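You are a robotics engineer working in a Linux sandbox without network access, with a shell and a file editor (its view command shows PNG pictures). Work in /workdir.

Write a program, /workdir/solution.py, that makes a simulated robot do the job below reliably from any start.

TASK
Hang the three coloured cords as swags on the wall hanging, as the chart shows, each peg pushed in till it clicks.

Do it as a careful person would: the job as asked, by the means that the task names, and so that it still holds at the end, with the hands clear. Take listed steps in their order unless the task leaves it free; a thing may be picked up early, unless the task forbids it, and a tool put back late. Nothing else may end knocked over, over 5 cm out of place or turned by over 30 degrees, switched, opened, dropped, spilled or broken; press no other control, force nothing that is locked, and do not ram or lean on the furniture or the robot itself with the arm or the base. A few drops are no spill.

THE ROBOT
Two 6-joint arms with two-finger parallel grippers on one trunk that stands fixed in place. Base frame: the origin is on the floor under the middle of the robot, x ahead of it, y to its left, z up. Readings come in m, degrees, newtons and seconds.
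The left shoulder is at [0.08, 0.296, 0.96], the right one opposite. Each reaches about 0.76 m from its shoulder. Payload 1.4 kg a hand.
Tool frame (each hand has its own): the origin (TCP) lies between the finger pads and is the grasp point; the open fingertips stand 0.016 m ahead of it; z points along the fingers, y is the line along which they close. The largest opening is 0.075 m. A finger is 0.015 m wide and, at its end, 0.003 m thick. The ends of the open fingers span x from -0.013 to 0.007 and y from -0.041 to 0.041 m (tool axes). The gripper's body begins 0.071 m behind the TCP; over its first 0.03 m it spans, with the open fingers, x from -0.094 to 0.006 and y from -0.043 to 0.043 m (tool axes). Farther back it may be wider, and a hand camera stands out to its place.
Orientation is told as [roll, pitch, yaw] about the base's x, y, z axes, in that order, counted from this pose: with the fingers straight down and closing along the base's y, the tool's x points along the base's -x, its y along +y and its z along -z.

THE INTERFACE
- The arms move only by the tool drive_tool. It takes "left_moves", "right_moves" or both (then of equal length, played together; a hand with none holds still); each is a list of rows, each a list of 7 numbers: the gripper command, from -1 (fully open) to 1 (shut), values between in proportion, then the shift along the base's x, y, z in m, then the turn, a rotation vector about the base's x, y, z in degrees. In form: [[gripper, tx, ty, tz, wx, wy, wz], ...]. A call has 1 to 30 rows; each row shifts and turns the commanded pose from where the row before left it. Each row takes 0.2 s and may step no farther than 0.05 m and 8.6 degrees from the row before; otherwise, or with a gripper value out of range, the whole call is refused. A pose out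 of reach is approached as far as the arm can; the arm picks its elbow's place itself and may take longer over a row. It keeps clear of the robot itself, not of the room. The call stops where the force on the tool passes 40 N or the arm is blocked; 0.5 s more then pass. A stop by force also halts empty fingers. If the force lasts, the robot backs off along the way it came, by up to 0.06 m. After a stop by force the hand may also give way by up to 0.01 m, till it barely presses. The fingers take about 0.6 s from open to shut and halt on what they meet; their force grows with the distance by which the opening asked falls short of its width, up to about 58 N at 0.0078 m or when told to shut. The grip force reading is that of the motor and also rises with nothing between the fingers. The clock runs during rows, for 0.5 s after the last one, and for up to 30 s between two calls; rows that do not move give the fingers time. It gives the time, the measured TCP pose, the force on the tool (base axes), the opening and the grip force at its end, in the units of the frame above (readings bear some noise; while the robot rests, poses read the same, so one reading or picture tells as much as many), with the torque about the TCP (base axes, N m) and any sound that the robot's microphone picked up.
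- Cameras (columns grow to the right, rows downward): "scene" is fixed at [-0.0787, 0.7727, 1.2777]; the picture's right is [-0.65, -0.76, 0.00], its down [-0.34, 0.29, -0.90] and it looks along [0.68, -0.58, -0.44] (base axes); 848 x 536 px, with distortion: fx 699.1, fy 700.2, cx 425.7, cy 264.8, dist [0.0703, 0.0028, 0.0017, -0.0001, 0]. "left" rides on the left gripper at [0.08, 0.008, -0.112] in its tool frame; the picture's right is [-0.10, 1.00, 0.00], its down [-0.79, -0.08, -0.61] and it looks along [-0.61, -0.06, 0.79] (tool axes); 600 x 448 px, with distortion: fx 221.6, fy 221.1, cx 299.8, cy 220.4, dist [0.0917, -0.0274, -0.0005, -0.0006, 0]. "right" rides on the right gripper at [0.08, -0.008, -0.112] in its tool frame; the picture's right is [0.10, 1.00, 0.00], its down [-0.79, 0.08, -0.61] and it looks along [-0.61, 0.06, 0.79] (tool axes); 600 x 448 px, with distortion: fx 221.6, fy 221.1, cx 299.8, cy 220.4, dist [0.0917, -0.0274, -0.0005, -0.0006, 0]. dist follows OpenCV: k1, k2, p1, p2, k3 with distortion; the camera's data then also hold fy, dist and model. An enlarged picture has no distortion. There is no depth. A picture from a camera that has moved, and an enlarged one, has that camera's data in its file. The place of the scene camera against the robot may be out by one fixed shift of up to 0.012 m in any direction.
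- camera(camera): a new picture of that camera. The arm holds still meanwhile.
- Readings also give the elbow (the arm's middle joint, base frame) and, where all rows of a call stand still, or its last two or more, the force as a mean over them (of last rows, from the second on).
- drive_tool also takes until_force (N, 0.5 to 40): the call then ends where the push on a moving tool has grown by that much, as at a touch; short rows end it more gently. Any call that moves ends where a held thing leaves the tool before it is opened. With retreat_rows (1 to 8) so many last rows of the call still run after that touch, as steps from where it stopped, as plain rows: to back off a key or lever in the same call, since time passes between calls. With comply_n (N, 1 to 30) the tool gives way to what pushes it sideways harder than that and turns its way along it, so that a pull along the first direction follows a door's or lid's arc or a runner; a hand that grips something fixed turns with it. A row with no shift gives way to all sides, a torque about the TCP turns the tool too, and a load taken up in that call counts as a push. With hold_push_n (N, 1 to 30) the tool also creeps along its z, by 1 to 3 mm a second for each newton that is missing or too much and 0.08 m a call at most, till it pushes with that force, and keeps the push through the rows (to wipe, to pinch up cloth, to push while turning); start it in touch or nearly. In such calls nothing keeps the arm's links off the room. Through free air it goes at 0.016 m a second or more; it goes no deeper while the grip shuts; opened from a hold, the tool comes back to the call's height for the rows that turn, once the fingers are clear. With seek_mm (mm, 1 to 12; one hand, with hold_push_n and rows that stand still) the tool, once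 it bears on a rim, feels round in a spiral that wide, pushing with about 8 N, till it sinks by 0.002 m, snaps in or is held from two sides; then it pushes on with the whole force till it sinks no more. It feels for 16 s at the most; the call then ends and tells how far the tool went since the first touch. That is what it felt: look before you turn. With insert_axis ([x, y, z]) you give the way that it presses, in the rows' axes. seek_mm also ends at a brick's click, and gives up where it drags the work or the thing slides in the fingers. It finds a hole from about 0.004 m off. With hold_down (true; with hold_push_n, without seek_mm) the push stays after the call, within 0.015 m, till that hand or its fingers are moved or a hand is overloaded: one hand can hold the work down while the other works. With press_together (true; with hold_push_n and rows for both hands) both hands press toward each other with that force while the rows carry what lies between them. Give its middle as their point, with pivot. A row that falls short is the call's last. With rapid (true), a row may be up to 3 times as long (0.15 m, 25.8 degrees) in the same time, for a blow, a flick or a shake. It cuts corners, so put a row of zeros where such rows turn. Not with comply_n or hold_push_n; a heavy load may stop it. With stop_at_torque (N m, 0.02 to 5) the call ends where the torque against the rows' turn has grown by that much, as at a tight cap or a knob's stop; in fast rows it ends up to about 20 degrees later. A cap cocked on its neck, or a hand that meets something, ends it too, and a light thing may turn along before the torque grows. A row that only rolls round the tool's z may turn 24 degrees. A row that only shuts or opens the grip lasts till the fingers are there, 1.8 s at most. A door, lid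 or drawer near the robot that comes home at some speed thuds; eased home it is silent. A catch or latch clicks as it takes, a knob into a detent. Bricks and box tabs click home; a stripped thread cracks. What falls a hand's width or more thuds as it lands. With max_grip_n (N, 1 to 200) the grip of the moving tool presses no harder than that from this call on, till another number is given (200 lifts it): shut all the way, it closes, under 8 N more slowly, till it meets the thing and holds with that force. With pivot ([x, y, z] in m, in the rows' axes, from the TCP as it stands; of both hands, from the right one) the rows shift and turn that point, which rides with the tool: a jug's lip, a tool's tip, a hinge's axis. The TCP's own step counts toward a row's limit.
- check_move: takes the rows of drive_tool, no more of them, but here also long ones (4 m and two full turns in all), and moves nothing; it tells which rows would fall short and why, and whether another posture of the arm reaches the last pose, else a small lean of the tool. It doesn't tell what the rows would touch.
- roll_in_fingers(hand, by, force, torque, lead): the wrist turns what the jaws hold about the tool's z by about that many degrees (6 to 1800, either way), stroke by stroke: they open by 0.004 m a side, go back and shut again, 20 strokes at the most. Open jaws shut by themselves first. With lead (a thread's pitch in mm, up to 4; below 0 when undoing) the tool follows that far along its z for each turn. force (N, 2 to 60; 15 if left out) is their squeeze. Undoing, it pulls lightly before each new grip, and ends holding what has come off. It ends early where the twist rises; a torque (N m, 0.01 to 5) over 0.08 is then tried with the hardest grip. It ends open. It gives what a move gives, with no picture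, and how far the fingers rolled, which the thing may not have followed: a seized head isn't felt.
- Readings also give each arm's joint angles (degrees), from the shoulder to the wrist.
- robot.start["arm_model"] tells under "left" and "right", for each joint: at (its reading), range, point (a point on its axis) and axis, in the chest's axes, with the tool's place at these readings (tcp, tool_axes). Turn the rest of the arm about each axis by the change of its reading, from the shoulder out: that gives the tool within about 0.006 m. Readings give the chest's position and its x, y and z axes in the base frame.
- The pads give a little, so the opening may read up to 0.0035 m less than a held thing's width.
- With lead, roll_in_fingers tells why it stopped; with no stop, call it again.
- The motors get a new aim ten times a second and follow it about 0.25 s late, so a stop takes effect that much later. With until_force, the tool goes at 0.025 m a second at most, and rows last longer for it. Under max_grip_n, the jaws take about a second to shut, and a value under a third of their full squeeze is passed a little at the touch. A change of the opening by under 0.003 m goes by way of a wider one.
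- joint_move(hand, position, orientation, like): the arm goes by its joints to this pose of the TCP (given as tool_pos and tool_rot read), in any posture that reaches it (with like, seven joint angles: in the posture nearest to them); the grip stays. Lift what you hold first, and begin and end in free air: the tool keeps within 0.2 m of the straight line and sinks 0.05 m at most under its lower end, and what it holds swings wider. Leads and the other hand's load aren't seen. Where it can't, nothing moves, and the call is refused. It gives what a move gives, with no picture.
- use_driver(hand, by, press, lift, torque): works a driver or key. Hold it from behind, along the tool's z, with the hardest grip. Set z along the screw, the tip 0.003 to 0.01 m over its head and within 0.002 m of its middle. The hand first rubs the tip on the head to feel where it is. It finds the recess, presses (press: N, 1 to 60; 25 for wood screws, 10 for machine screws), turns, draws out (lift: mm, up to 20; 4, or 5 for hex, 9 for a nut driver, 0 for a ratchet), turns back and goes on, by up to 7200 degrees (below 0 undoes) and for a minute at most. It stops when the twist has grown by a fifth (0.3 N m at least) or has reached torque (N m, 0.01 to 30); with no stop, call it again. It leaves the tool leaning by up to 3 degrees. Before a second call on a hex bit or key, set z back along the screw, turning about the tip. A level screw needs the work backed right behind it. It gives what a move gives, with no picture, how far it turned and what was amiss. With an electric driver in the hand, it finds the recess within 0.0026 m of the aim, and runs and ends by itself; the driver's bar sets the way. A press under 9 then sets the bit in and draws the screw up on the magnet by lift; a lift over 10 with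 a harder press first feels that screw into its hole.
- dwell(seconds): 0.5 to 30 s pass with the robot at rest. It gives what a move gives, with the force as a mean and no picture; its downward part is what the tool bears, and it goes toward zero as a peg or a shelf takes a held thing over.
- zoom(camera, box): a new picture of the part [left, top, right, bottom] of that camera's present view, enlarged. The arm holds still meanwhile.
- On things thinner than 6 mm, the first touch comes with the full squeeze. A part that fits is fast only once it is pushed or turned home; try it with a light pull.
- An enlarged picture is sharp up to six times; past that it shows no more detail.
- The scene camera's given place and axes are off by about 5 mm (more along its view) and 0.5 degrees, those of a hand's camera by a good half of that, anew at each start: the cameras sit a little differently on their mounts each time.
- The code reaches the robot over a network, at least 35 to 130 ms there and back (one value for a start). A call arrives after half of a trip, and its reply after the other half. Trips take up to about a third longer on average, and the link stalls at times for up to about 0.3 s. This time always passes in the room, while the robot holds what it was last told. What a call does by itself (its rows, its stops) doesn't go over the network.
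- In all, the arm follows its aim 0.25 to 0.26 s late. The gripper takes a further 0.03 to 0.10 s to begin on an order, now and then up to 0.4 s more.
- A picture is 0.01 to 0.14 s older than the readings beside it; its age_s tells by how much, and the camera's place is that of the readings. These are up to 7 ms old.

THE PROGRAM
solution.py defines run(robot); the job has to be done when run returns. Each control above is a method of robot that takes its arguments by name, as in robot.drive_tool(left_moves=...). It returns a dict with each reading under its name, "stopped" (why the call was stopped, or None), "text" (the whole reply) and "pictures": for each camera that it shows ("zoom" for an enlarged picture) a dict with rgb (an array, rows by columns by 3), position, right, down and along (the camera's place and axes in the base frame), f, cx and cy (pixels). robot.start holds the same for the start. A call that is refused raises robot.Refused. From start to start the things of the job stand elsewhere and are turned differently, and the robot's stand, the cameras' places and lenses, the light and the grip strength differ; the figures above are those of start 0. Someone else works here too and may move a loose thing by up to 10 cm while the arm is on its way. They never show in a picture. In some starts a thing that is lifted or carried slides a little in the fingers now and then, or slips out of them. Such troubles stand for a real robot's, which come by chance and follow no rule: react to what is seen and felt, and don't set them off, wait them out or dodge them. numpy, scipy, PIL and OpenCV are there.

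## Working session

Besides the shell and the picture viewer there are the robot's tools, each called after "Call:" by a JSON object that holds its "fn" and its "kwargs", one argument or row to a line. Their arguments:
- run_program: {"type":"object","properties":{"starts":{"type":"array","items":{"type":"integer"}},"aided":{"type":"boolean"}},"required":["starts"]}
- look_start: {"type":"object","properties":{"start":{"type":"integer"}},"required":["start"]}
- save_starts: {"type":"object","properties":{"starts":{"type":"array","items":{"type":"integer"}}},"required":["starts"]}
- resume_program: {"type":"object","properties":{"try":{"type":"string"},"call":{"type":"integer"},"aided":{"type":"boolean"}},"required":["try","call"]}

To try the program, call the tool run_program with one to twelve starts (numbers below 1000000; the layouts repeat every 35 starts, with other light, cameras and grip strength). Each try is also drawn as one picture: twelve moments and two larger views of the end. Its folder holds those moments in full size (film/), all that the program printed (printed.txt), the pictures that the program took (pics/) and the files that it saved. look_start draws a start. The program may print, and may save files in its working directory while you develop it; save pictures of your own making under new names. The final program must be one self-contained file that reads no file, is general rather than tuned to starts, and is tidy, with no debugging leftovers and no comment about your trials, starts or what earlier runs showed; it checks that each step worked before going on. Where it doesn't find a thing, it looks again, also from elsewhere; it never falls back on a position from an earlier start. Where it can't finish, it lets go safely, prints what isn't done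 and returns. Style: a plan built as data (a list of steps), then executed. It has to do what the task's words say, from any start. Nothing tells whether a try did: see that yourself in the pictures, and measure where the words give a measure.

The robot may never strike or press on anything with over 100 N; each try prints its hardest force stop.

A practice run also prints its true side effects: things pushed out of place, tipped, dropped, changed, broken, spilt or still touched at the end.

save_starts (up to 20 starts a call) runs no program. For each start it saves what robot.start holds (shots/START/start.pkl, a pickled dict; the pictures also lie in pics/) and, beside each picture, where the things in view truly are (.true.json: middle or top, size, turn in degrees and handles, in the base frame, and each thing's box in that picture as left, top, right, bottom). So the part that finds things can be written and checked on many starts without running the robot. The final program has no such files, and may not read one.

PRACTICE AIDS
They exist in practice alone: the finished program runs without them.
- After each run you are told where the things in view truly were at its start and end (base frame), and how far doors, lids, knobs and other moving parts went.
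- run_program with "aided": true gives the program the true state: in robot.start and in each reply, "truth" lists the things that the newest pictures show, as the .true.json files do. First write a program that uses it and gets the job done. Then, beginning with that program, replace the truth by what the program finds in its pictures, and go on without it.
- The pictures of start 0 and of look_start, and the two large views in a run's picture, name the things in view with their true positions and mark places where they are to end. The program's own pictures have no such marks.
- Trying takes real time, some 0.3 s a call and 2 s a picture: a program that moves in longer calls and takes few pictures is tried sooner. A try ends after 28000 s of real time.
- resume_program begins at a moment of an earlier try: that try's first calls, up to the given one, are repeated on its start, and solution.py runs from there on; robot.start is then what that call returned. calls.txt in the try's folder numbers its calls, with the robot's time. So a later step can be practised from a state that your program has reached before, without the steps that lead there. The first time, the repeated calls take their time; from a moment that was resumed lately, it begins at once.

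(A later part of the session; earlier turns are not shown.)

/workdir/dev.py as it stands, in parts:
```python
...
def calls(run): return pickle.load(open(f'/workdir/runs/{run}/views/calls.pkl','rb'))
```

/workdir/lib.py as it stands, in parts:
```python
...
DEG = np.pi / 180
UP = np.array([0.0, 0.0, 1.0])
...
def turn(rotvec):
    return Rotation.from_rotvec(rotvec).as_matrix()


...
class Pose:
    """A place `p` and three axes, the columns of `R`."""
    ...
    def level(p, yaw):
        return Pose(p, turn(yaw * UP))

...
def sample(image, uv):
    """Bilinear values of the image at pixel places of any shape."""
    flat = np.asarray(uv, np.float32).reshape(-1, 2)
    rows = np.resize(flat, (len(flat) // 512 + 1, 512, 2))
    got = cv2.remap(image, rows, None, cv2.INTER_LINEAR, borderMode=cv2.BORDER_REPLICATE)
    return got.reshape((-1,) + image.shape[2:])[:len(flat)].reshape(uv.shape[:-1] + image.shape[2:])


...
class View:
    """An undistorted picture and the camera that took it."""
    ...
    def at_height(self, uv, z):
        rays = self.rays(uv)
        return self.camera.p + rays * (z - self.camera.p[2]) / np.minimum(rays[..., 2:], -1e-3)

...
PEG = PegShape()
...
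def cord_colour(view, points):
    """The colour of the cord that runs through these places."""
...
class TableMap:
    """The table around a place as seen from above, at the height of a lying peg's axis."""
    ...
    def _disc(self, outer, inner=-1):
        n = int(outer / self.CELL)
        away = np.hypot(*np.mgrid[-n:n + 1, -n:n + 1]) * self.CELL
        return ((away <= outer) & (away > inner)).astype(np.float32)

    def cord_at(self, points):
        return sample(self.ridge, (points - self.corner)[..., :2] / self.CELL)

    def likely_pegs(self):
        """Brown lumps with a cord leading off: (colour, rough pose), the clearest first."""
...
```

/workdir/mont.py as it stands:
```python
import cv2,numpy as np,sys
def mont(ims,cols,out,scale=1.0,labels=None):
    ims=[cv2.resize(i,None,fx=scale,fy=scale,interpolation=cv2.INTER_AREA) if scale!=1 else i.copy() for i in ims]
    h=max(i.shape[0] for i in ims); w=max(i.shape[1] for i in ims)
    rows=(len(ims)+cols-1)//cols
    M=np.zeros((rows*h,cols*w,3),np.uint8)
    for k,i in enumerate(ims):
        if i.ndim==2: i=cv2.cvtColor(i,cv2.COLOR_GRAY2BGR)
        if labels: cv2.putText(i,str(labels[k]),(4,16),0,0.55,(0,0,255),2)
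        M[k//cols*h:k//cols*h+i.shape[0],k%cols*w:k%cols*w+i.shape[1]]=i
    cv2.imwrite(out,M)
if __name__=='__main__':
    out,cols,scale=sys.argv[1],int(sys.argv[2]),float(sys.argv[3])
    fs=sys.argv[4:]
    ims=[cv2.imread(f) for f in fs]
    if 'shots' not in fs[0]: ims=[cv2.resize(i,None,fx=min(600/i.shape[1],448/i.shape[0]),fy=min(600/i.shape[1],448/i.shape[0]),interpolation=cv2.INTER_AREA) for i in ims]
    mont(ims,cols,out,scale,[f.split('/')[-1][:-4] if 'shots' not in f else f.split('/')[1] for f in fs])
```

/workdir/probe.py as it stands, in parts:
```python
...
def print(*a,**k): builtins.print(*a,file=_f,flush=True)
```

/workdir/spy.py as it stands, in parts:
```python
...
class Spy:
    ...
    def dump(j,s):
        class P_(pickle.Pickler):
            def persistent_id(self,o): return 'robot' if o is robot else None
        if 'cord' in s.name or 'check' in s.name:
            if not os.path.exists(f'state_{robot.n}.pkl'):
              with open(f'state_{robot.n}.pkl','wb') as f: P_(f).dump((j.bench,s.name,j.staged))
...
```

View /workdir/runs/041_start758/film.png

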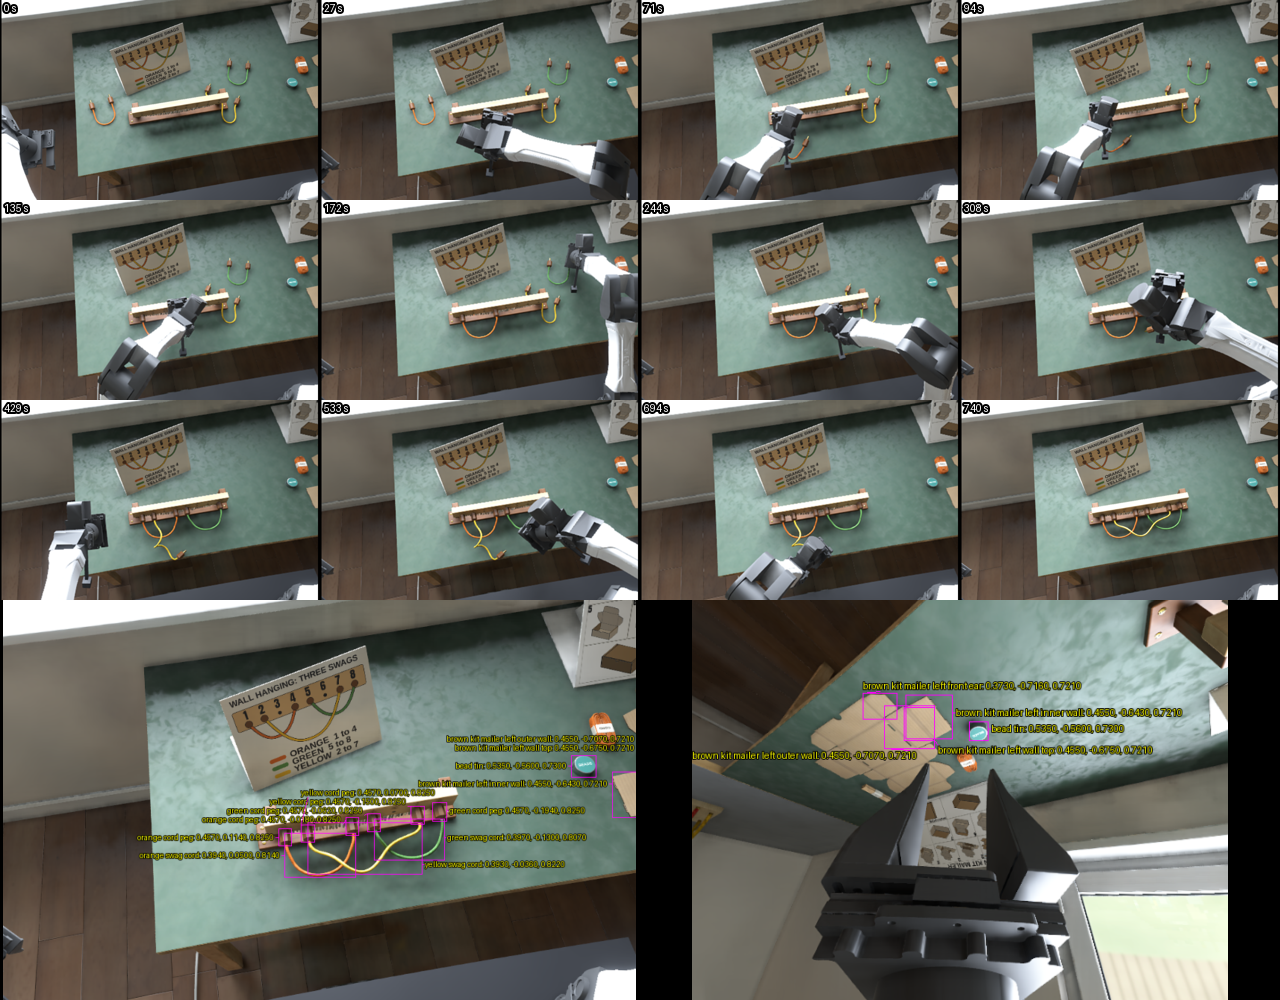

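```bash
cd /workdir && ls runs/041_start758/film && sed -n 212,232p runs/041_start758/calls.txt | cut -c1-150; ls runs/041_start758/pics | wc -l; ls runs/041_start758/pics | grep png | tr '\n' ' ' | cut -c1-3000; cat src/d_peg.py
```

```text
00_0s.png
01_27s.png
02_71s.png
03_94s.png
04_135s.png
05_172s.png
06_244s.png
07_308s.png
08_429s.png
09_533s.png
10_694s.png
11_740s.png
212 332.6 s drive_tool
213 335.1 s drive_tool
214 337.5 s drive_tool
215 339.0 s drive_tool
216 340.3 s drive_tool
217 342.4 s drive_tool
218 344.6 s drive_tool
219 344.8 s zoom
220 345.0 s zoom
221 347.4 s zoom
222 350.1 s zoom
223 350.6 s zoom
224 352.1 s drive_tool
225 352.2 s zoom
226 352.5 s zoom
227 355.1 s zoom
228 357.7 s zoom
229 358.2 s zoom
230 361.1 s drive_tool
231 361.3 s zoom
232 363.4 s drive_tool
412
000_left.png 000_right.png 000_scene.png 003_zoom.png 006_zoom.png 008_zoom.png 010_zoom.png 013_zoom.png 017_zoom.png 019_zoom.png 022_zoom.png 024_zoom.png 028_zoom.png 029_zoom.png 030_zoom.png 033_zoom.png 039_zoom.png 042_zoom.png 052_zoom.png 053_zoom.png 080_zoom.png 081_zoom.png 083_zoom.png 087_zoom.png 090_zoom.png 095_zoom.png 096_zoom.png 120_zoom.png 123_zoom.png 124_zoom.png 125_zoom.png 128_zoom.png 132_zoom.png 136_zoom.png 144_zoom.png 145_zoom.png 149_zoom.png 150_zoom.png 171_zoom.png 172_zoom.png 174_zoom.png 180_zoom.png 183_zoom.png 188_zoom.png 189_zoom.png 209_zoom.png 210_zoom.png 211_zoom.png 212_zoom.png 214_zoom.png 215_zoom.png 216_zoom.png 218_zoom.png 224_zoom.png 227_zoom.png 234_zoom.png 235_zoom.png 255_zoom.png 256_zoom.png 257_zoom.png 258_zoom.png 259_zoom.png 261_zoom.png 262_zoom.png 263_zoom.png 264_zoom.png 265_zoom.png 267_zoom.png 271_zoom.png 272_zoom.png 273_zoom.png 274_zoom.png 277_zoom.png 278_zoom.png 282_zoom.png 283_zoom.png 284_zoom.png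 286_zoom.png 287_zoom.png 290_zoom.png 292_zoom.png 294_zoom.png 297_zoom.png 298_zoom.png 299_zoom.png 300_zoom.png 301_zoom.png 303_zoom.png 304_zoom.png 305_zoom.png 306_zoom.png 307_zoom.png 309_zoom.png 310_zoom.png 314_zoom.png 315_zoom.png 316_zoom.png 317_zoom.png 320_zoom.png 323_zoom.png 324_zoom.png 325_zoom.png 326_zoom.png 328_zoom.png 332_zoom.png 334_zoom.png 336_zoom.png 338_zoom.png 339_zoom.png 340_zoom.png 341_zoom.png 342_zoom.png 344_zoom.png 345_zoom.png 346_zoom.png 347_zoom.png 348_zoom.png 351_zoom.png 352_zoom.png 353_zoom.png 356_zoom.png 357_zoom.png 358_zoom.png 359_zoom.png 362_zoom.png 363_zoom.png 367_zoom.png 368_zoom.png 369_zoom.png 371_zoom.png 374_zoom.png 376_zoom.png 378_zoom.png 380_zoom.png 381_zoom.png 382_zoom.png 384_zoom.png 385_zoom.png 387_zoom.png 388_zoom.png 389_zoom.png 390_zoom.png 391_zoom.png 393_zoom.png 394_zoom.png 397_zoom.png 398_zoom.png 399_zoom.png 400_zoom.png 404_zoom.png 407_zoom.png 408_zoom.png 409_zoom.png 411_zoom.png 412_zoom.png 415_zoom.png 417_zoom.png 420_zoom.png 422_zoom.png 423_zoom.png 424_zoom.png 425_zoom.png 426_zoom.png 428_zoom.png 429_zoom.png 430_zoom.png 431_zoom.png 432_zoom.png 434_zoom.png 435_zoom.png 438_zoom.png 439_zoom.png 440_zoom.png 441_zoom.png 445_zoom.png 446_zoom.png 449_zoom.png 450_zoom.png 451_zoom.png 453_zoom.png 454_zoom.png 457_zoom.png 459_zoom.png 461_zoom.png 464_zoom.png 465_zoom.png 466_zoom.png 467_zoom.png 468_zoom.png 470_zoom.png 471_zoom.png 472_zoom.png 473_zoom.png 474_zoom.png 477_zoom.png 482_zoom.png 486_zoom.png 490_zoom.png 491_zoom.png 512_zoom.png 513_zoom.png 514_zoom.png 515_zoom.png 516_zoom.png 517_zoom.png 518_zoom.png 
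# ---------------------------------------------------------------- pegs

class PegShape:
    """A peg's eight-sided head and its pin. x runs along the pin, from the peg's middle."""
    RINGS = ((-0.024, 0.0055), (-0.019, 0.0105), (0.005, 0.0105), (0.008, 0.0077))
    REAR, SHOULDER, TIP = -0.024, 0.008, 0.024
    HEAD = np.array([-0.007, 0.0, 0.0])
    RADIUS, PIN_RADIUS = 0.0105, 0.003

    def __init__(self):
        angles = (np.arange(8) + 0.5) * np.pi / 4
        around = np.column_stack([0 * angles, np.cos(angles), np.sin(angles)]) / np.cos(np.pi / 8)
        corner = np.array([around * r + [x, 0, 0] for x, r in self.RINGS])
        beside = np.roll(corner, -1, axis=1)
        facet = unit(np.cross(beside[:-1] - corner[:-1], corner[1:] - corner[:-1]))
        end = np.tile([1.0, 0, 0], (1, 8, 1))
        facet = np.concatenate([-end, facet, end])
        edges = [(corner[i, k], beside[i, k], facet[i, k], facet[i + 1, k]) for i in range(4) for k in range(8)]
        edges += [(corner[i, k], corner[i + 1, k], facet[i + 1, k], facet[i + 1, k - 1])
                  for i in range(3) for k in range(8)]
        self.sparse, self.dense = (self._dotted(edges, gap) for gap in (0.0035, 0.001))

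    @staticmethod
    def _dotted(edges, gap):
        dots = []
        for a, b, one, other in edges:
            count = max(1, round(length(b - a) / gap))
            dots += [(a + (b - a) * (i + 0.7) / (count + 0.4), unit(b - a), one, other) for i in range(count)]
        return [np.array(column) for column in zip(*dots)]

    def seen_from(self, eyes, dots, held):
        """For eyes in the peg's axes: edge points, directions, which show, and which are outline."""
        points, tangents, one, other = dots
        faces = [eyes @ n.T - (points * n).sum(1) > 0.03 * length(eyes)[:, None] for n in (one, other)]
        shown, outline = faces[0] | faces[1], faces[0] ^ faces[1]
        shown &= (points[:, 0] > self.REAR + 1e-4) | outline | (points[:, 2] > 0.001)
        if held:
            shown &= (np.abs(points[:, 1]) < 0.0099) | (points[:, 2] > 0.003) | (points[:, 0] < -0.017)
        count = len(eyes)
        side = unit(np.cross([1.0, 0, 0], eyes))[:, None] * self.PIN_RADIUS
        spots = np.outer(np.linspace(self.SHOULDER + 0.002, self.TIP - 0.003, len(points) // 36), [1, 0, 0])
        pin = np.concatenate([spots + side, spots - side], axis=1)
        hidden_to = self.RINGS[2][0] - 0.011 * eyes[:, :1] / length(eyes[:, 1:])[:, None]
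        return (np.concatenate([np.broadcast_to(points, (count,) + points.shape), pin], axis=1),
                np.concatenate([tangents, np.tile([1.0, 0, 0], (pin.shape[1], 1))]),
                np.concatenate([shown, pin[..., 0] > hidden_to], axis=1),
                np.concatenate([outline & shown, np.zeros(pin.shape[:2], bool)], axis=1))

    def match(self, view, places, turns, slack, held):
        """For many poses: the share of edges found within `slack` pixels, and the outline's contrast."""
        eyes = np.einsum("nji,nj->ni", turns, view.camera.p - places)
        points, tangents, shown, outline = self.seen_from(eyes, self.sparse, held)
        used = shown.any(0)
        points, tangents, shown, outline = points[:, used], tangents[used], shown[:, used], outline[:, used]
        back = turns.transpose(0, 2, 1)
        world = points @ back + places[:, None]
        uv = view.project(world)
        along = view.project(world + 1e-3 * tangents @ back) - uv
        weight = shown * length(along)
        found = (weight / (1 + (view.gap_to_edge(uv, along) / slack) ** 2)).sum(1) / (weight.sum(1) + 1e-9)
        outward = uv - view.project(turns @ self.HEAD + places)[:, None]
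        step = sample(view.brown, uv - 0.15 * outward) - sample(view.brown, uv + 0.15 * outward)
        return found, (step * weight * outline).sum(1) / ((weight * outline).sum(1) + 1e-9)

    def fit(self, view, prior, doubt, held=False):
        """The peg's pose near a guess, and how well the picture bears it out (0 to 1)."""
        rng = np.random.default_rng(0)
        millimetre = view.scale_at(prior.p) * 1e-3

        def merit(z, slack_mm):
            steps = z @ doubt.T
            found, contrast = self.match(view, prior.p + steps[:, :3], turn(steps[:, 3:]) @ prior.R,
                                         max(1.2, slack_mm * millimetre), held)
            return found + (0.1 if held else 0.3 * min(1, slack_mm)) * contrast - 0.004 * (z ** 2).sum(1)

        z = 1.2 * rng.standard_normal((1500, 6))
        z = z[np.argsort(-merit(z, 1.8))[:16]]
        for slack_mm, kept in ((1.8, 16), (1.5, 16), (1.2, 12), (1.0, 12), (0.8, 10), (0.6, 8), (0.5, 6), (0.4, 5)):
            sight = axes_along(prior.p - view.camera.p)
            stride = slack_mm * spread(sight, (4e-3, 6e-4, 6e-4), prior.R, (4 * DEG, 2.5 * DEG, 2.5 * DEG))
            jumps = np.clip(rng.standard_normal((len(z), 36, 6)) @ np.linalg.solve(doubt, stride).T, -0.8, 0.8)
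            jumps[:, 0] = 0
            tried = z[:, None] + jumps
            merits = merit(tried.reshape(-1, 6), slack_mm).reshape(len(z), -1)
            z = tried[np.arange(len(z)), merits.argmax(1)][np.argsort(-merits.max(1))[:kept]]
        poses = [self.polish(view, prior.nudged(doubt @ one), prior, doubt, held) for one in z]
        z = np.array([np.linalg.solve(doubt, prior.step_to(pose)) for pose in poses])
        best = poses[int(np.argmax(merit(z, 0.2)))]
        return best, self.quality(view, best, held)

    def polish(self, view, pose, prior, doubt, held):
        def edges_of(now):
            points, tangents, shown, _ = self.seen_from(now.local(view.camera.p)[None], self.dense, held)
            return points[0, shown[0]], tangents[shown[0]]

        wide = max(2.5, 1e-3 * view.scale_at(pose.p))
        return settle_on_edges(view, pose, prior, doubt, edges_of, (wide, wide, max(2, wide / 2), 2.5, 2))

    def quality(self, view, pose, held=False):
        slack = max(1.2, 2e-4 * view.scale_at(pose.p))
        return float(self.match(view, pose.p[None], pose.R[None], slack, held)[0][0])


PEG = PegShape()
HIDDEN_QUALITY, PEG_QUALITY, CLEAR_QUALITY = 0.3, 0.45, 0.62


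def cord_colour(view, points):
    """The colour of the cord that runs through these places."""
    pixels = sample(view.soft, view.project(points)).reshape(-1, 3)
    chroma = np.ptp(pixels, axis=1)
    r, g, b = np.median(pixels[chroma >= np.median(chroma)], axis=0)
    hue = (r - g) / (max(r, g) - min(r, b) + 1e-6)
    if g + 8 < 1.12 * (b + 8):
        return None
    return "orange" if hue > 0.33 else "yellow" if hue > -0.3 else "green"


class TableMap:
    """The table around a place as seen from above, at the height of a lying peg's axis."""
    CELL = 0.00125

    def __init__(self, view, middle, radius):
        self.view, self.corner = view, middle - [radius, radius, 0]
        ticks = np.arange(0, 2 * radius, self.CELL)
        x, y = np.meshgrid(ticks, ticks)
        uv = view.project(self.corner + np.dstack([x, y, 0 * x]))
        self.shown = view.shows(uv)
        self.brown = sample(view.brown, uv) * self.shown
        tone = np.log(cv2.blur(sample(view.soft, uv), (3, 3)) + 20)
        ridge = cv2.morphologyEx(tone[..., 1] - tone[..., 2], cv2.MORPH_TOPHAT, self._disc(0.008).astype(np.uint8))
        self.ridge = (ramp(ridge, 0.06, 0.22) * self.shown).astype(np.float32)

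    def _disc(self, outer, inner=-1):
        n = int(outer / self.CELL)
        away = np.hypot(*np.mgrid[-n:n + 1, -n:n + 1]) * self.CELL
        return ((away <= outer) & (away > inner)).astype(np.float32)

    def cord_at(self, points):
        return sample(self.ridge, (points - self.corner)[..., :2] / self.CELL)

    def likely_pegs(self):
        """Brown lumps with a cord leading off: (colour, rough pose), the clearest first."""
        discs = self._disc(0.0115), self._disc(0.031, 0.025)
        inside, around = (cv2.filter2D(self.brown, -1, disc / disc.sum()) for disc in discs)
        lump = cv2.GaussianBlur(inside - around, (0, 0), 2)
        back, aside, bend = np.meshgrid(np.arange(0.002, 0.04, 0.002), (-0.005, -0.0025, 0, 0.0025, 0.005),
                                        (-26, -16, -8, 0, 8, 16, 26), indexing="ij")
        arcs = np.stack([-0.02 - back, aside + bend * back ** 2 / 2, 0 * back], -1).reshape(len(back), -1, 3)
        yaws = np.arange(0, 360, 8) * DEG
        fans = np.array([arcs @ turn(yaw * UP).T for yaw in yaws])
        cost = (15 * np.abs(aside) + 0.004 * np.abs(bend))[0].ravel()
        found = []
        for row, column in np.argwhere((lump > 0.28) & (lump == ndimage.maximum_filter(lump, 15)) & self.shown):
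            head = self.corner + np.array([column, row, 0]) * self.CELL
            cord = self.cord_at(head + fans).mean(1) - cost
            way, arc = np.unravel_index(cord.argmax(), cord.shape)
            if cord.max() > 0.4:
                pose = Pose.level(head, yaws[way]) @ Pose(-PEG.HEAD)
                found.append((cord.max() * lump[row, column], cord_colour(self.view, head + fans[way, :, arc]), pose))
        return [one[1:] for one in sorted(found, key=lambda one: -one[0])]

    def follow_cord(self, peg, far=0.16, stride=0.005):
        """Poses along the cord behind a peg, each facing the way to the peg."""
        trails = [(0.0, [Pose.level(peg.world([PEG.REAR, 0, 0]), peg.yaw)])]
        for _ in range(int(far / stride)):
            longer = {}
            for merit, trail in trails:
                for bend in np.arange(-18, 19, 6) * DEG:
                    on = Pose.level(trail[-1].p, trail[-1].yaw + bend) @ Pose([-stride, 0, 0])
                    across = on.world([(0, y, 0) for y in (-0.002, 0, 0.002)])
                    gain = merit + self.cord_at(across).mean() - 2 * bend ** 2
                    key = (*np.rint(on.p[:2] / 0.002), round(on.yaw / 0.2))
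                    if key not in longer or gain > longer[key][0]:
                        longer[key] = (gain, trail + [on])
            trails = sorted(longer.values(), key=lambda one: -one[0])[:15]
        return [on for on in trails[0][1][3:] if self.cord_at(on.p[None])[0] > 0.4]
```

```bash
cd /workdir && P=runs/041_start758/pics; python3 mont.py v/m.png 4 0.6 $P/255_zoom.png $P/256_zoom.png $P/257_zoom.png $P/258_zoom.png $P/259_zoom.png $P/261_zoom.png $P/262_zoom.png $P/263_zoom.png $P/470_zoom.png $P/471_zoom.png $P/474_zoom.png $P/477_zoom.png
```

```text
(no output)
```

View /workdir/v/m.png

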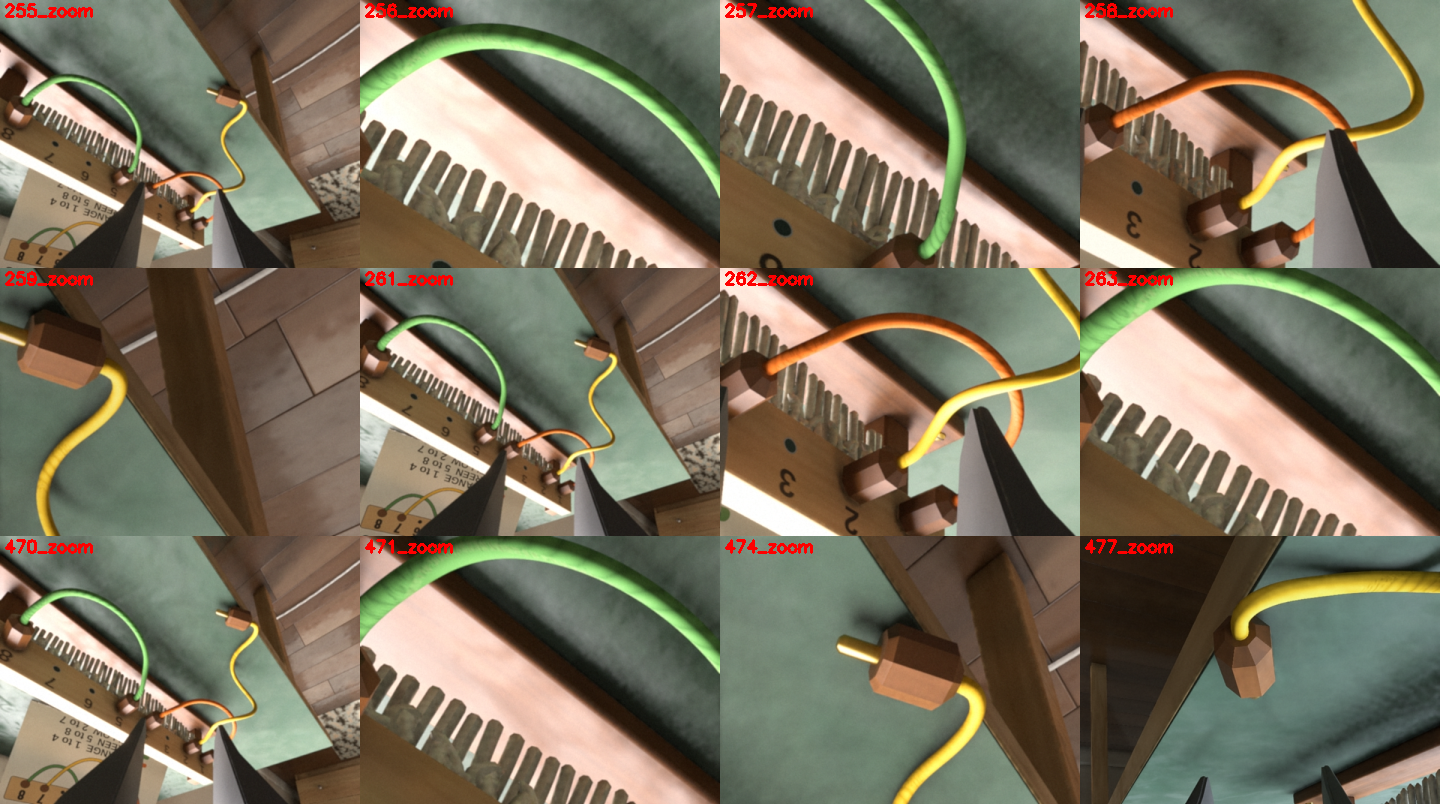

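```bash
cd /workdir && cat src/c_view.py; cat spy.py; cat t16.py | head -60; cat runs/041_start758/pics/255_zoom.json; grep -n "def look" -A22 src/g_arm.py
```

```text
# ---------------------------------------------------------------- pictures

def sample(image, uv):
    """Bilinear values of the image at pixel places of any shape."""
    flat = np.asarray(uv, np.float32).reshape(-1, 2)
    rows = np.resize(flat, (len(flat) // 512 + 1, 512, 2))
    got = cv2.remap(image, rows, None, cv2.INTER_LINEAR, borderMode=cv2.BORDER_REPLICATE)
    return got.reshape((-1,) + image.shape[2:])[:len(flat)].reshape(uv.shape[:-1] + image.shape[2:])


def ramp(value, low, high):
    return np.clip((value - low) / (high - low), 0, 1)


def brownness(rgb):
    """How much each pixel looks like the wood of a peg, from 0 to 1."""
    r, g, b = np.moveaxis(np.log(rgb + 8), -1, 0)
    return (ramp(r - g, 0.03, 0.16) * ramp((r - g) - 0.45 * (g - b), -0.03, 0.05)).astype(np.float32)


class View:
    """An undistorted picture and the camera that took it."""
    EDGE_BINS = 12

    def __init__(self, picture):
        self.rgb = np.asarray(picture["rgb"], np.float32)
        axes = squared_up(np.column_stack([picture[k] for k in ("right", "down", "along")]))
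        self.camera = Pose(picture["position"], axes)
        self.f = picture["f"]
        self.centre = np.array([picture["cx"], picture["cy"]])
        self.size = np.array(self.rgb.shape[1::-1])
        self.soft = cv2.GaussianBlur(self.rgb, (0, 0), 1.1)
        self.tone = np.log(self.soft + 25)
        self.brown = brownness(self.soft)
        self._edge_gaps = None

    def project(self, points):
        q = self.camera.local(points)
        return self.f * q[..., :2] / np.maximum(q[..., 2:], 1e-3) + self.centre

    def rays(self, uv):
        flat = (np.asarray(uv, float) - self.centre) / self.f
        return unit(np.concatenate([flat, np.ones_like(flat[..., :1])], -1) @ self.camera.R.T)

    def at_height(self, uv, z):
        rays = self.rays(uv)
        return self.camera.p + rays * (z - self.camera.p[2]) / np.minimum(rays[..., 2:], -1e-3)

    def shows(self, uv, margin=2):
        return np.all((uv >= margin) & (uv <= self.size - 1 - margin), axis=-1)

    def scale_at(self, point):
        """Pixels per metre at that place."""
        return self.f / max(self.camera.local(point)[2], 0.02)

    def edge_gaps(self):
        """For each direction, every pixel's distance from the nearest edge that runs that way."""
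        if self._edge_gaps is None:
            gx, gy = (cv2.Sobel(self.tone, cv2.CV_32F, *d) / 8 for d in ((1, 0), (0, 1)))
            xx, xy, yy = (cv2.GaussianBlur((a * b).mean(2), (0, 0), 1.0)
                          for a, b in ((gx, gx), (gx, gy), (gy, gy)))
            angle = 0.5 * np.arctan2(2 * xy, xx - yy)
            power = np.sqrt(np.hypot(2 * xy, xx - yy))
            grid = np.dstack(np.meshgrid(*map(np.arange, self.size)))
            across = np.dstack([np.cos(angle), np.sin(angle)])
            crest = (power >= sample(power, grid + across)) & (power >= sample(power, grid - across))
            crest &= power > max(0.009, 3.5 * np.percentile(power[power > 1e-4], 25))
            gaps = []
            for k in range(self.EDGE_BINS):
                mine = crest & (np.cos(2 * angle - 2 * np.pi * k / self.EDGE_BINS) > np.cos(36 * DEG))
                gaps.append(cv2.distanceTransform((~mine).astype(np.uint8), cv2.DIST_L2, 3))
            self._edge_gaps = np.minimum(gaps, 99)
        return self._edge_gaps

    def gap_to_edge(self, uv, along):
        """Distance in pixels from each place to an edge that runs in the given direction."""
        angle = np.arctan2(along[..., 0], -along[..., 1])
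        k = np.rint(angle * self.EDGE_BINS / np.pi).astype(int) % self.EDGE_BINS
        at = np.clip(np.rint(uv), 0, self.size - 1).astype(int)
        return np.where(self.shows(uv), self.edge_gaps()[k, at[..., 1], at[..., 0]], 99)

    def snap(self, uv, normals, reach):
        """The nearest clear edge along each normal: its offset in pixels, and a weight."""
        steps = np.arange(-reach - 1, reach + 1.01, 0.5)
        tones = sample(self.tone, uv[:, None] + steps[:, None] * normals[:, None])
        slope = length(tones[:, 2:] - tones[:, :-2]) / np.sqrt(3)
        before, here, after = slope[:, :-2], slope[:, 1:-1], slope[:, 2:]
        steps = steps[2:-2]
        clear = ramp(here, 0.008, 0.03) * (here >= before) * (here >= after)
        best = np.argmax(clear * here ** 0.3 * np.exp(-(steps / reach) ** 2), axis=1)
        before, here, after, clear = (a[np.arange(len(uv)), best] for a in (before, here, after, clear))
        fine = 0.25 * (after - before) / (2 * here - before - after + 1e-9)
        return steps[best] + np.clip(fine, -0.5, 0.5), clear


def settle_on_edges(view, pose, prior, doubt, edges_of, reaches):
    """Moves a pose till the model's edges lie on those of the picture.

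    `edges_of(pose)` gives points on the visible edges and their directions, in the model's axes.
    """
    whiten = np.linalg.inv(doubt)
    for reach in reaches:
        points, tangents = edges_of(pose)
        uv = view.project(pose.world(points))
        along = unit(view.project(pose.world(points + 1e-4 * tangents)) - uv)
        normals = along[:, ::-1] * [-1, 1]
        offset, weight = view.snap(uv, normals, reach)
        weight = weight * view.shows(uv, reach + 2)
        slopes = np.column_stack([
            ((view.project(pose.nudged(0.01 * d).world(points)) - uv) * normals).sum(1) / 0.01 for d in doubt.T])
        away = whiten @ prior.step_to(pose)
        step = np.zeros(6)
        for _ in range(4):
            w = 0.3 * weight / (1 + ((offset - slopes @ step) / (0.35 * reach)) ** 2) ** 2
            step = np.linalg.solve(slopes.T @ (w[:, None] * slopes) + np.eye(6), slopes.T @ (w * offset) - away)
        pose = pose.nudged(doubt @ step)
    return pose
"""development only: logs"""
import numpy as np, builtins, pickle, os, time
np.set_printoptions(precision=4,suppress=True,linewidth=200)
_f=open('log.txt','a')
def log(*a): builtins.print(*a,file=_f,flush=True)
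def mm(v): return np.round(np.asarray(v)*1000,1).tolist()
def dg(v): return np.round(np.degrees(v),1).tolist()
class Spy:
    def __init__(s,r): s.r=r; s.start=r.start; s.Refused=r.Refused; s.n=0; s.truth=r.start.get('truth',[]); s.clock=0
    def __getattr__(s,k):
        def f(**a):
            s.n+=1; r=getattr(s.r,k)(**a); s.clock=r.get('clock',s.clock)
            if k in('zoom','camera'): s.truth=r.get('truth',[])
            else:
                ex=[l for l in r['text'].split('\n') if not l.startswith(('left_','right_','chest','clock','left joints','right joints','stops so far'))]
                if ex: log('   !!',s.n,k,ex)
            return r
        return f
    def pegs(s,c): return [(t['centre'],t['yaw']+90,t['tilt']) for t in s.truth if t['name']==c+' cord peg']
def hook(lib,robot):
    """wrap the library's functions so that each logs, and keep the views"""
    os.makedirs('views',exist_ok=True); t0=time.time()
    def P(p): return None if p is None else (mm(p.p),dg([p.yaw,np.arcsin(p.R[2,0])]))
    def wrap(owner,name,after):
        f=getattr(owner,name)
        def g(*a,**k):
            r=f(*a,**k)
            try: after(r,*a,**k)
            except Exception as e: log('hook error',name,repr(e))
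            return r
        setattr(owner,name,g)
    calls=[]
    def keep(kind,v,*a):
        calls.append((kind,getattr(v,'n',0),a)); pickle.dump(calls,open('views/calls.pkl','wb'))
    def look(v,arm,at,zoom):
        import cv2
        v.n=robot.n; cv2.imwrite(f'views/{v.n:03d}.png',v.rgb[:,:,::-1].astype(np.uint8))
        pickle.dump(dict(p=v.camera.p,R=v.camera.R,f=v.f,c=v.centre,truth=robot.truth,side=arm.side,zoom=zoom,at=at),open(f'views/{v.n:03d}.pkl','wb'))
    wrap(lib.Arm,'look',look)
    wrap(lib,'find_hole_row',lambda r,v:(log(v.n,'row',r[1],P(r[0])),keep('row',v,r)))
    wrap(lib,'fit_stand',lambda r,v,p,*a,**k:(log(v.n,'stand',r[0] and (mm(p.local(r[0].p)),dg(lib.turn_between(p.R,r[0].R)@p.R)),''.join(map(str,r[1]))),keep('stand',v,r,p)))
    wrap(lib,'fit_fingers',lambda r,v,t,w:(log(v.n,'fingers',mm(t.local(r[0].p)),round(r[1],2)),keep('fingers',v,r,t,w)))
    def fit(r,s,v,p,d,held=False):
        T=[t for t in robot.truth if 'peg' in t['name']]; e=''
        if T: t=min(T,key=lambda t:np.linalg.norm(t['centre']-r[0].p)); e=('truth',t['name'][0],mm(r[0].p-t['centre']),t['yaw']+90,t['tilt'])
        (log if held or r[1]>0.4 else lambda *a:0)(v.n,'held' if held else 'peg',P(r[0]),'moved',mm(p.local(r[0].p)),dg(lib.turn_between(p.R,r[0].R)@p.R),'q',round(r[1],2),lib.Bench.colour_behind(v,r[0]),*e); keep('peg',v,r,p,d,held)
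    wrap(lib.PegShape,'fit',fit)
    wrap(lib.TableMap,'likely_pegs',lambda r,t:(log(t.view.n,'likely',[((c or '-')[0],*np.rint(p.p[:2]*1000).astype(int).tolist()) for c,p in r]),keep('likely',t.view,r,t.corner,len(t.brown))))
    wrap(lib.Bench,'calibrate',lambda r,b,side:log('calibrated',side,b.arms[side].calibrated,dg(b.arms[side].bias),P(b.stand),'t',robot.clock,round(time.time()-t0)))
    lib.note=lambda *a:log('  ',robot.n,f'{robot.clock:.0f}s',*[mm(x) if isinstance(x,np.ndarray) else x for x in a])
    lib.print=lambda *a:(log('   !! PRINT',robot.n,*a),builtins.print(str(a[0])[:110]))
    co=lib.carry_out
    def dump(j,s):
        class P_(pickle.Pickler):
            def persistent_id(self,o): return 'robot' if o is robot else None
        if 'cord' in s.name or 'check' in s.name:
            if not os.path.exists(f'state_{robot.n}.pkl'):
              with open(f'state_{robot.n}.pkl','wb') as f: P_(f).dump((j.bench,s.name,j.staged))
    lib.carry_out=lambda j,s:(log('=====' if 'end of' in s.name else '--',s.name,robot.n),dump(j,s),co(j,s))[2]
    return wrap
import sys,glob,pickle,lib,numpy as np
from multiprocessing import Pool
lib.Arm.bumps=0
class U(pickle.Unpickler):
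    def persistent_load(self,i): return None
def load(f):
    r=U(open(f,'rb')).load(); bench,name=r[:2]
    B=lib.Bench; lib.Bench=lambda r:bench; job=lib.Job(None); lib.Bench=B
    return job,name
def one(d):
    out=[]
    for f in sorted(glob.glob(d+'/state_*.pkl'),key=lambda f:int(f.split('_')[-1][:-4])):
        job,name=load(f)
        n=len(job.bench.seated)
        if n in(0,2,4) and len(out)==n//2:
            c=lib.CHART[n//2]
            out.append([round(job.tail_effort(c,h),1) for h in c.holes])
    return d.split('/')[-1],np.array(out).tolist()
if __name__=='__main__':
    for r in Pool(4).map(one,sum([sorted(glob.glob('runs/'+a+'*')) for a in sys.argv[1:]],[])): print(*r)
{"position": [0.1906, -0.1831, 1.0407], "right": [-0.7406, 0.6675, -0.0763], "down": [0.1992, 0.3266, 0.9239], "along": [0.6417, 0.6691, -0.3748], "f": 393.3, "cx": 301.7, "cy": 369.4, "age_s": 0.123}237:    def look(self, at, zoom):
238-        """An enlarged picture of the hand's camera, as near as may be around that place."""
239-        self.lens.camera = self.pose @ self.mount
240-        half = self.lens.size / 2 / zoom
241-        middle = np.clip(self.lens.project(at), half, self.lens.size - half)
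242-        box = np.rint(np.r_[middle - half, middle + half]).astype(int).tolist()
243-        view = View(self.robot.zoom(camera=self.side, box=box)["pictures"]["zoom"])
244-        self._read_pose(Pose(view.camera.p, view.camera.R) @ self.given_mount.inverse())
245-        view.camera = self.pose @ self.mount
246-        return view
```

```bash
cd /workdir && head -50 t17.py t18.py t19.py; ls runs | wc -l; du -sh runs; ls runs/039_start45 runs/039_start45/views | head -20; nproc
```

```text
==> t17.py <==
import glob,sys,numpy as np,t16
from lib import *
def girth(arm,P):
    q=arm.chain.solve(P); r,_,(foot,sh,el,*_)=arm.chain.state(q-arm.bias)
    own=np.r_[np.linspace(foot,sh,3),np.linspace(sh,el,8)]
    return (length(r.world(HAND_BALLS[:,:3])[:,None]-own).min(1)-HAND_BALLS[:,3]).min()*1000
for d in sum([sorted(glob.glob('runs/'+a+'*')) for a in sys.argv[1:]],[]):
    j,_=t16.load(sorted(glob.glob(d+'/state_*.pkl'))[0]); arm=j.bench.arms['left']; out=[]
    for g in WORKING_GRIPS[-2:]:
        row=[]
        for roll in (20,25,30):
            H=j.bench.hole(2).turned(roll*DEG); h=hold_of(g)
            b=j.bench.stand.local(presenting(h,H,-0.014,0,-0.015).world(HAND_BALLS[:,:3]))
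            c=(gap_to_box(b,((0,-1,-1),(BAR_DEPTH,1,BAR_TOP)))-HAND_BALLS[:,3])[HAND_BALLS[:,2]<-0.03].min()
            row.append('%d,%d bar%d room%.1f;'%(girth(arm,presenting(h,H,-0.014,0,0.02)),girth(arm,presenting(h,H,-0.012,0,0.03)),c*1000,1000*room_ahead(h,Pose((0,0,0)).turned(roll*DEG))))
        out.append(' '.join(row))
    print(d[-3:],' | '.join(out))

==> t18.py <==
import glob,sys,numpy as np,t16,lib
from lib import *
from multiprocessing import Pool
def one(d):
    j,_=t16.load(sorted(glob.glob(d+'/state_*.pkl'))[0]); out=[]
    lib.note=lambda *a:np.isfinite(a[2]) and out.append(f'{a[1]}{a[2]}')
    for seated,c in (({},CHART[0]),({1:'orange',4:'orange',5:'green',8:'green'},CHART[2])):
        j.bench.seated=seated; j.choose_holes(c); s=j.staged[c]
        out.append([round(float(j.tail_effort(s,f)),1) for f in s.holes])
        for m in moves_over(s,c):
            e,arm,g=j.mover(c,*m); out.append((m,round(g.pitch/DEG),[LEANS.index(j.best_lean(arm,hold_of(g),n)[1]) for n in m]))
    return d[-3:],*out
for r in Pool(2).map(one,sum([sorted(glob.glob('runs/'+a+'*')) for a in sys.argv[1:]],[])): print(*[str(x).replace(' ','') for x in r])

==> t19.py <==
import glob,sys,numpy as np,t16
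from lib import *
np.set_printoptions(precision=0,suppress=True,linewidth=200)
j,_=t16.load('runs/038_start45/state_60.pkl'); b=j.bench; arm=b.arms['left']; c=CHART[0]._replace(holes=(3,6))
for x,y,yaw in ((-69.4,39.6,88),(-62,40,85),(-66,25,75),(-110,10,110),(-80,50,115)):
    peg=Pose.level(b.on_table(x/1e3,y/1e3),yaw*DEG); T=grip_on(peg,WORKING_GRIPS[-1])
    ends=[(Sighting(peg,0,[],-1),3)]; e=j.choose(c,ends); s=''
    if not np.isfinite(e[0]):
        try:
            a,n,p,place,spot,g=j.plan_shift(c,ends); s=a.side,b.stand.local(place.p)*1e3,round(place.yaw/DEG),round(g.pitch/DEG),round(g.about/DEG), round(1e3*b.clearance(grip_on(place,WORKING_GRIPS[-1])))
        except Setback as t: s=t
    print(x,round(1000*b.clearance(T),1),round(e[0],2),s)
143
18G	runs
runs/039_start45:
calls.txt
film
film.png
log.txt
pics
printed.txt
solution.py
state_0.pkl
state_52.pkl
views

runs/039_start45/views:
002.pkl
002.png
003.pkl
003.png
005.pkl
005.png
008.pkl
2
```

```bash
cd /workdir && cat > t20.py <<'E'
import glob,json,numpy as np,cv2,lib
from lib import *
np.set_printoptions(precision=3,suppress=True,linewidth=200)
def load(n,d='runs/041_start758'):
    j=json.load(open(f'{d}/pics/{n:03d}_zoom.json')); j['rgb']=cv2.imread(f'{d}/pics/{n:03d}_zoom.png')[:,:,::-1]; return View(j)
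if __name__=='__main__':
  ims=[]
  for n,uv in ((255,(378,162)),(261,(395,137)),(470,(396,137))):
    v=load(n); at=v.at_height(np.array(uv),0.7305); print(n,'true',at)
    t=TableMap(v,np.array([0.37,-0.03,0.7305]),0.3)
    print([(c,*np.rint(p.p[:2]*1e3).tolist(),round(p.yaw/DEG)) for c,p in t.likely_pegs()])
    discs = t._disc(0.0115), t._disc(0.031, 0.025)
    inside, around = (cv2.filter2D(t.brown, -1, disc / disc.sum()) for disc in discs)
    lump = cv2.GaussianBlur(inside - around, (0, 0), 2)
    print('lump',sample(lump,((at-t.corner)[:2]/t.CELL)[None]))
    ims.append(np.dstack([t.brown*0.6,t.ridge,np.clip(lump,0,1)]))
  cv2.imwrite('v/m.png',np.hstack(ims)*255)
E
python3 t20.py
```

```text
255 true [0.33  0.038 0.731]
[('orange', 488.0, 172.0, -72), ('yellow', 478.0, 231.0, -96), ('green', 518.0, 55.0, 168), ('green', 582.0, -188.0, -48), ('green', 508.0, -172.0, -152), ('yellow', 497.0, 269.0, 0), ('yellow', 334.0, 32.0, -64), ('green', 521.0, -8.0, -112), ('yellow', 297.0, 88.0, 168), ('green', 510.0, -110.0, 120), ('orange', 300.0, -81.0, -104), ('orange', 633.0, 143.0, -8), ('yellow', 511.0, -203.0, -88), ('green', 574.0, 85.0, 64), ('orange', 649.0, 156.0, 8), ('orange', 520.0, -54.0, 80), ('green', 598.0, 32.0, -16), ('green', 638.0, 54.0, -8), ('yellow', 536.0, 233.0, -104), ('orange', 301.0, -19.0, 104), ('orange', 533.0, 196.0, -88)]
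lump [0.697]
261 true [0.326 0.035 0.731]
[('orange', 473.0, 145.0, -64), ('green', 512.0, -194.0, -72), ('orange', 458.0, 217.0, 88), ('orange', 519.0, 39.0, -80), ('green', 469.0, 262.0, -96), ('green', 552.0, -192.0, -40), ('green', 523.0, -7.0, 8), ('orange', 508.0, -141.0, -88), ('yellow', 534.0, 217.0, -16), ('green', 596.0, -177.0, -8), ('orange', 300.0, -53.0, -104), ('yellow', 296.0, 87.0, 160), ('orange', 514.0, -58.0, 80), ('green', 511.0, -99.0, 80), ('yellow', 331.0, 26.0, -72), ('green', 564.0, 73.0, 64), ('green', 605.0, 33.0, -16), ('orange', 302.0, 147.0, -104), ('orange', 518.0, 265.0, -152), ('orange', 301.0, 201.0, -104), ('orange', 303.0, 227.0, -96), ('orange', 526.0, 186.0, 80)]
lump [0.663]
470 true [0.324 0.033 0.731]
[('orange', 468.0, 152.0, -72), ('orange', 516.0, 43.0, -88), ('orange', 456.0, 226.0, 88), ('green', 513.0, -192.0, -72), ('green', 522.0, -4.0, 8), ('green', 555.0, -189.0, -40), ('green', 566.0, 78.0, 64), ('orange', 514.0, -57.0, 80), ('yellow', 506.0, -121.0, 88), ('green', 509.0, -96.0, 88), ('yellow', 533.0, 222.0, -24), ('orange', 298.0, -54.0, -104), ('green', 466.0, 262.0, -96), ('yellow', 295.0, 87.0, 160), ('green', 596.0, -175.0, -8), ('yellow', 326.0, 27.0, -104), ('green', 608.0, 43.0, -8), ('orange', 300.0, 143.0, -104), ('orange', 300.0, 227.0, 104), ('orange', 300.0, 213.0, 104), ('orange', 301.0, 114.0, -96), ('green', 561.0, 13.0, -32)]
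lump [0.659][ WARN:0@0.723] global loadsave.cpp:1063 imwrite_ Unsupported depth image for selected encoder is fallbacked to CV_8U.
```

View /workdir/v/m.png

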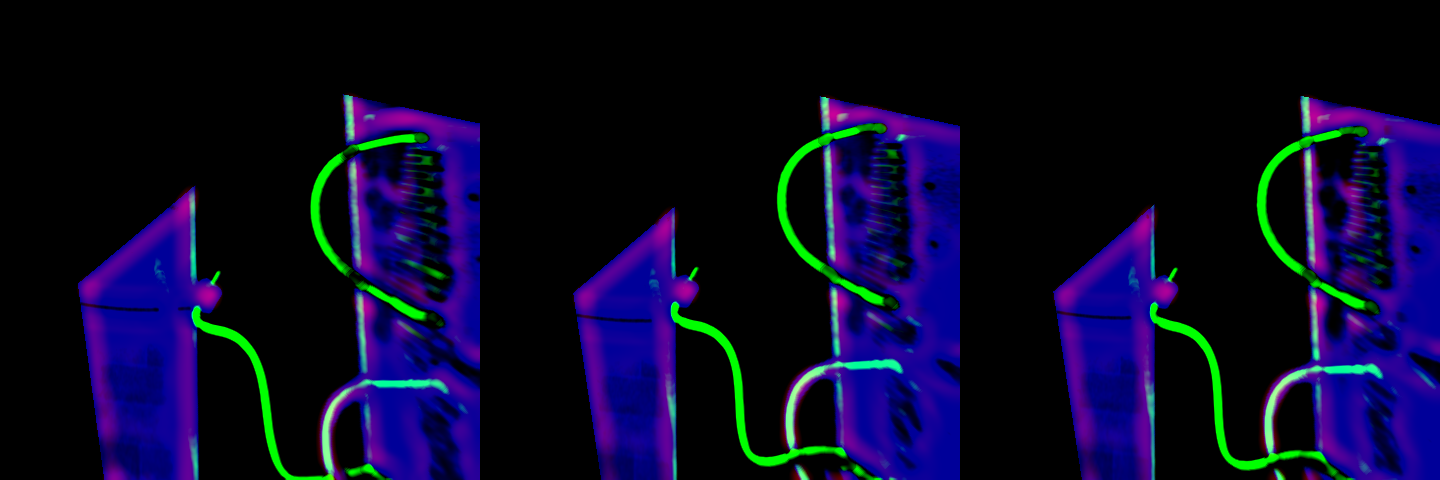

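```bash
cd /workdir && python3 - <<'E'
import glob,pickle,lib,collections
c=collections.Counter()
for d in sorted(glob.glob('runs/*/views/calls.pkl')):
    try: calls=pickle.load(open(d,'rb'))
    except Exception as e: c['bad']+=1; continue
    for k,n,a in calls:
        if k=='likely':
            m=pickle.load(open(d.replace('calls',f'{n:03d}'),'rb'))
            c[d.split('/')[1][:3],bool(m['truth'])]+=1
            if m['truth']: last=m
print(c)
print([t for t in last['truth'] if 'peg' in t['name']][:1])
E
grep -n "def gap_to_box" -A8 src/*.py; grep -n "^BAR_\|^FOOT\|^TABLE\|^HOLE" src/*.py
```

```text
Counter({('032', True): 332, ('037', False): 250, ('038', False): 196, ('040', True): 194, ('014', True): 148, ('022', True): 144, ('015', True): 114, ('034', False): 110, ('035', False): 100, ('029', False): 97, ('033', True): 78, ('020', True): 76, ('026', True): 68, ('019', True): 49, ('023', True): 44, ('027', True): 30, ('013', True): 24, ('018', True): 18, ('010', True): 11, ('011', True): 10, ('024', True): 7, ('039', False): 2, ('025', True): 1})
[{'name': 'orange cord peg', 'centre': [0.457, 0.214, 0.825], 'size': [0.021, 0.021, 0.048], 'yaw': 90.0, 'tilt': 90, 'foot_top_z': [0.814, 0.836]}]
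src/b_geom.py:96:def gap_to_box(points, box):
src/b_geom.py-97-    return length(np.maximum(np.maximum(np.subtract(box[0], points), np.subtract(points, box[1])), 0))
src/e_stand.py:4:HOLE_PITCH, HOLE_RADIUS = 0.044, 0.0035
src/e_stand.py:5:HOLES = np.array([[0, (3.5 - i) * HOLE_PITCH, 0] for i in range(8)])
src/e_stand.py:6:BAR_TOP, BAR_BOTTOM, BAR_END, BAR_DEPTH = 0.0314, -0.0162, 0.188, 0.046
src/e_stand.py:7:FOOT_TOP, FOOT_BOTTOM, FOOT_END, FOOT_DEPTH = -0.0907, -0.1034, 0.214, 0.06
src/e_stand.py:8:TABLE = -0.105
```

```bash
cd /workdir && cat > t21.py <<'E'
"""features of all candidates in the saved surveys"""
import glob,pickle,numpy as np,cv2,lib
from lib import *
from multiprocessing import Pool
def view(d,n):
    m=pickle.load(open(f'{d}/{n:03d}.pkl','rb'))
    R=m['R']; v=View(dict(rgb=cv2.imread(f'{d}/{n:03d}.png')[:,:,::-1],right=R[:,0],down=R[:,1],along=R[:,2],position=m['p'],f=m['f'],cx=m['c'][0],cy=m['c'][1])); return v,m
def feats(self):
    discs = self._disc(0.0115), self._disc(0.031, 0.025)
    inside, around = (cv2.filter2D(self.brown, -1, disc / disc.sum()) for disc in discs)
    lump = cv2.GaussianBlur(inside - around, (0, 0), 2)
    out={}
    for key,bends in (('old',(-26, -16, -8, 0, 8, 16, 26)),('new',(-60,-40,-26, -16, -8, 0, 8, 16, 26,40,60))):
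        back, aside, bend = np.meshgrid(np.arange(0.002, 0.04, 0.002), (-0.005, -0.0025, 0, 0.0025, 0.005),bends, indexing="ij")
        if key=='old': arcs = np.stack([-0.02 - back, aside + bend * back ** 2 / 2, 0 * back], -1)
        else: arcs=np.stack([-0.02-0.002*np.cumsum(np.cos(bend*back),0),aside+0.002*np.cumsum(np.sin(bend*back),0),0*back],-1)
        arcs=arcs.reshape(len(back), -1, 3)
        yaws = np.arange(0, 360, 8) * DEG
        fans = np.array([arcs @ turn(yaw * UP).T for yaw in yaws])
        cost = (15 * np.abs(aside) + 0.004 * np.abs(bend))[0].ravel()
        found = []
        for row, column in np.argwhere((lump > 0.28) & (lump == ndimage.maximum_filter(lump, 15)) & self.shown):
            head = self.corner + np.array([column, row, 0]) * self.CELL
            cord = self.cord_at(head + fans).mean(1) - cost
            way, arc = np.unravel_index(cord.argmax(), cord.shape)
            if cord.max() > 0.3:
                pose = Pose.level(head, yaws[way]) @ Pose(-PEG.HEAD)
                found.append((cord.max(), lump[row, column], cord_colour(self.view, head + fans[way, :, arc]), pose))
        out[key]=found
    return out
def one(f):
    d=f[:-10]; calls=pickle.load(open(f,'rb')); stand=None; out=[]
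    for k,n,a in calls:
        if k=='stand' and a[0][0] is not None and len(a[0][1])>=6: stand=Pose.level(a[1].p,a[1].yaw)
        if k=='likely' and stand is not None:
            v,m=view(d,n)
            if not m['truth']: return []
            t=TableMap(v,a[1]+[0.3,0.3,0],0.3)
            out.append((d,n,stand,v.camera.p,[x for x in m['truth'] if 'peg' in x['name']],feats(t)))
    return out
if __name__=='__main__':
    r=sum(Pool(2).map(one,sorted(glob.glob('runs/*/views/calls.pkl')),1),[])
    pickle.dump(r,open('cands.pkl','wb')); print(len(r))
E
time python3 t21.py
```

```text
1340
real	1m18.121s
user	2m19.805s
sys	0m7.598s
```

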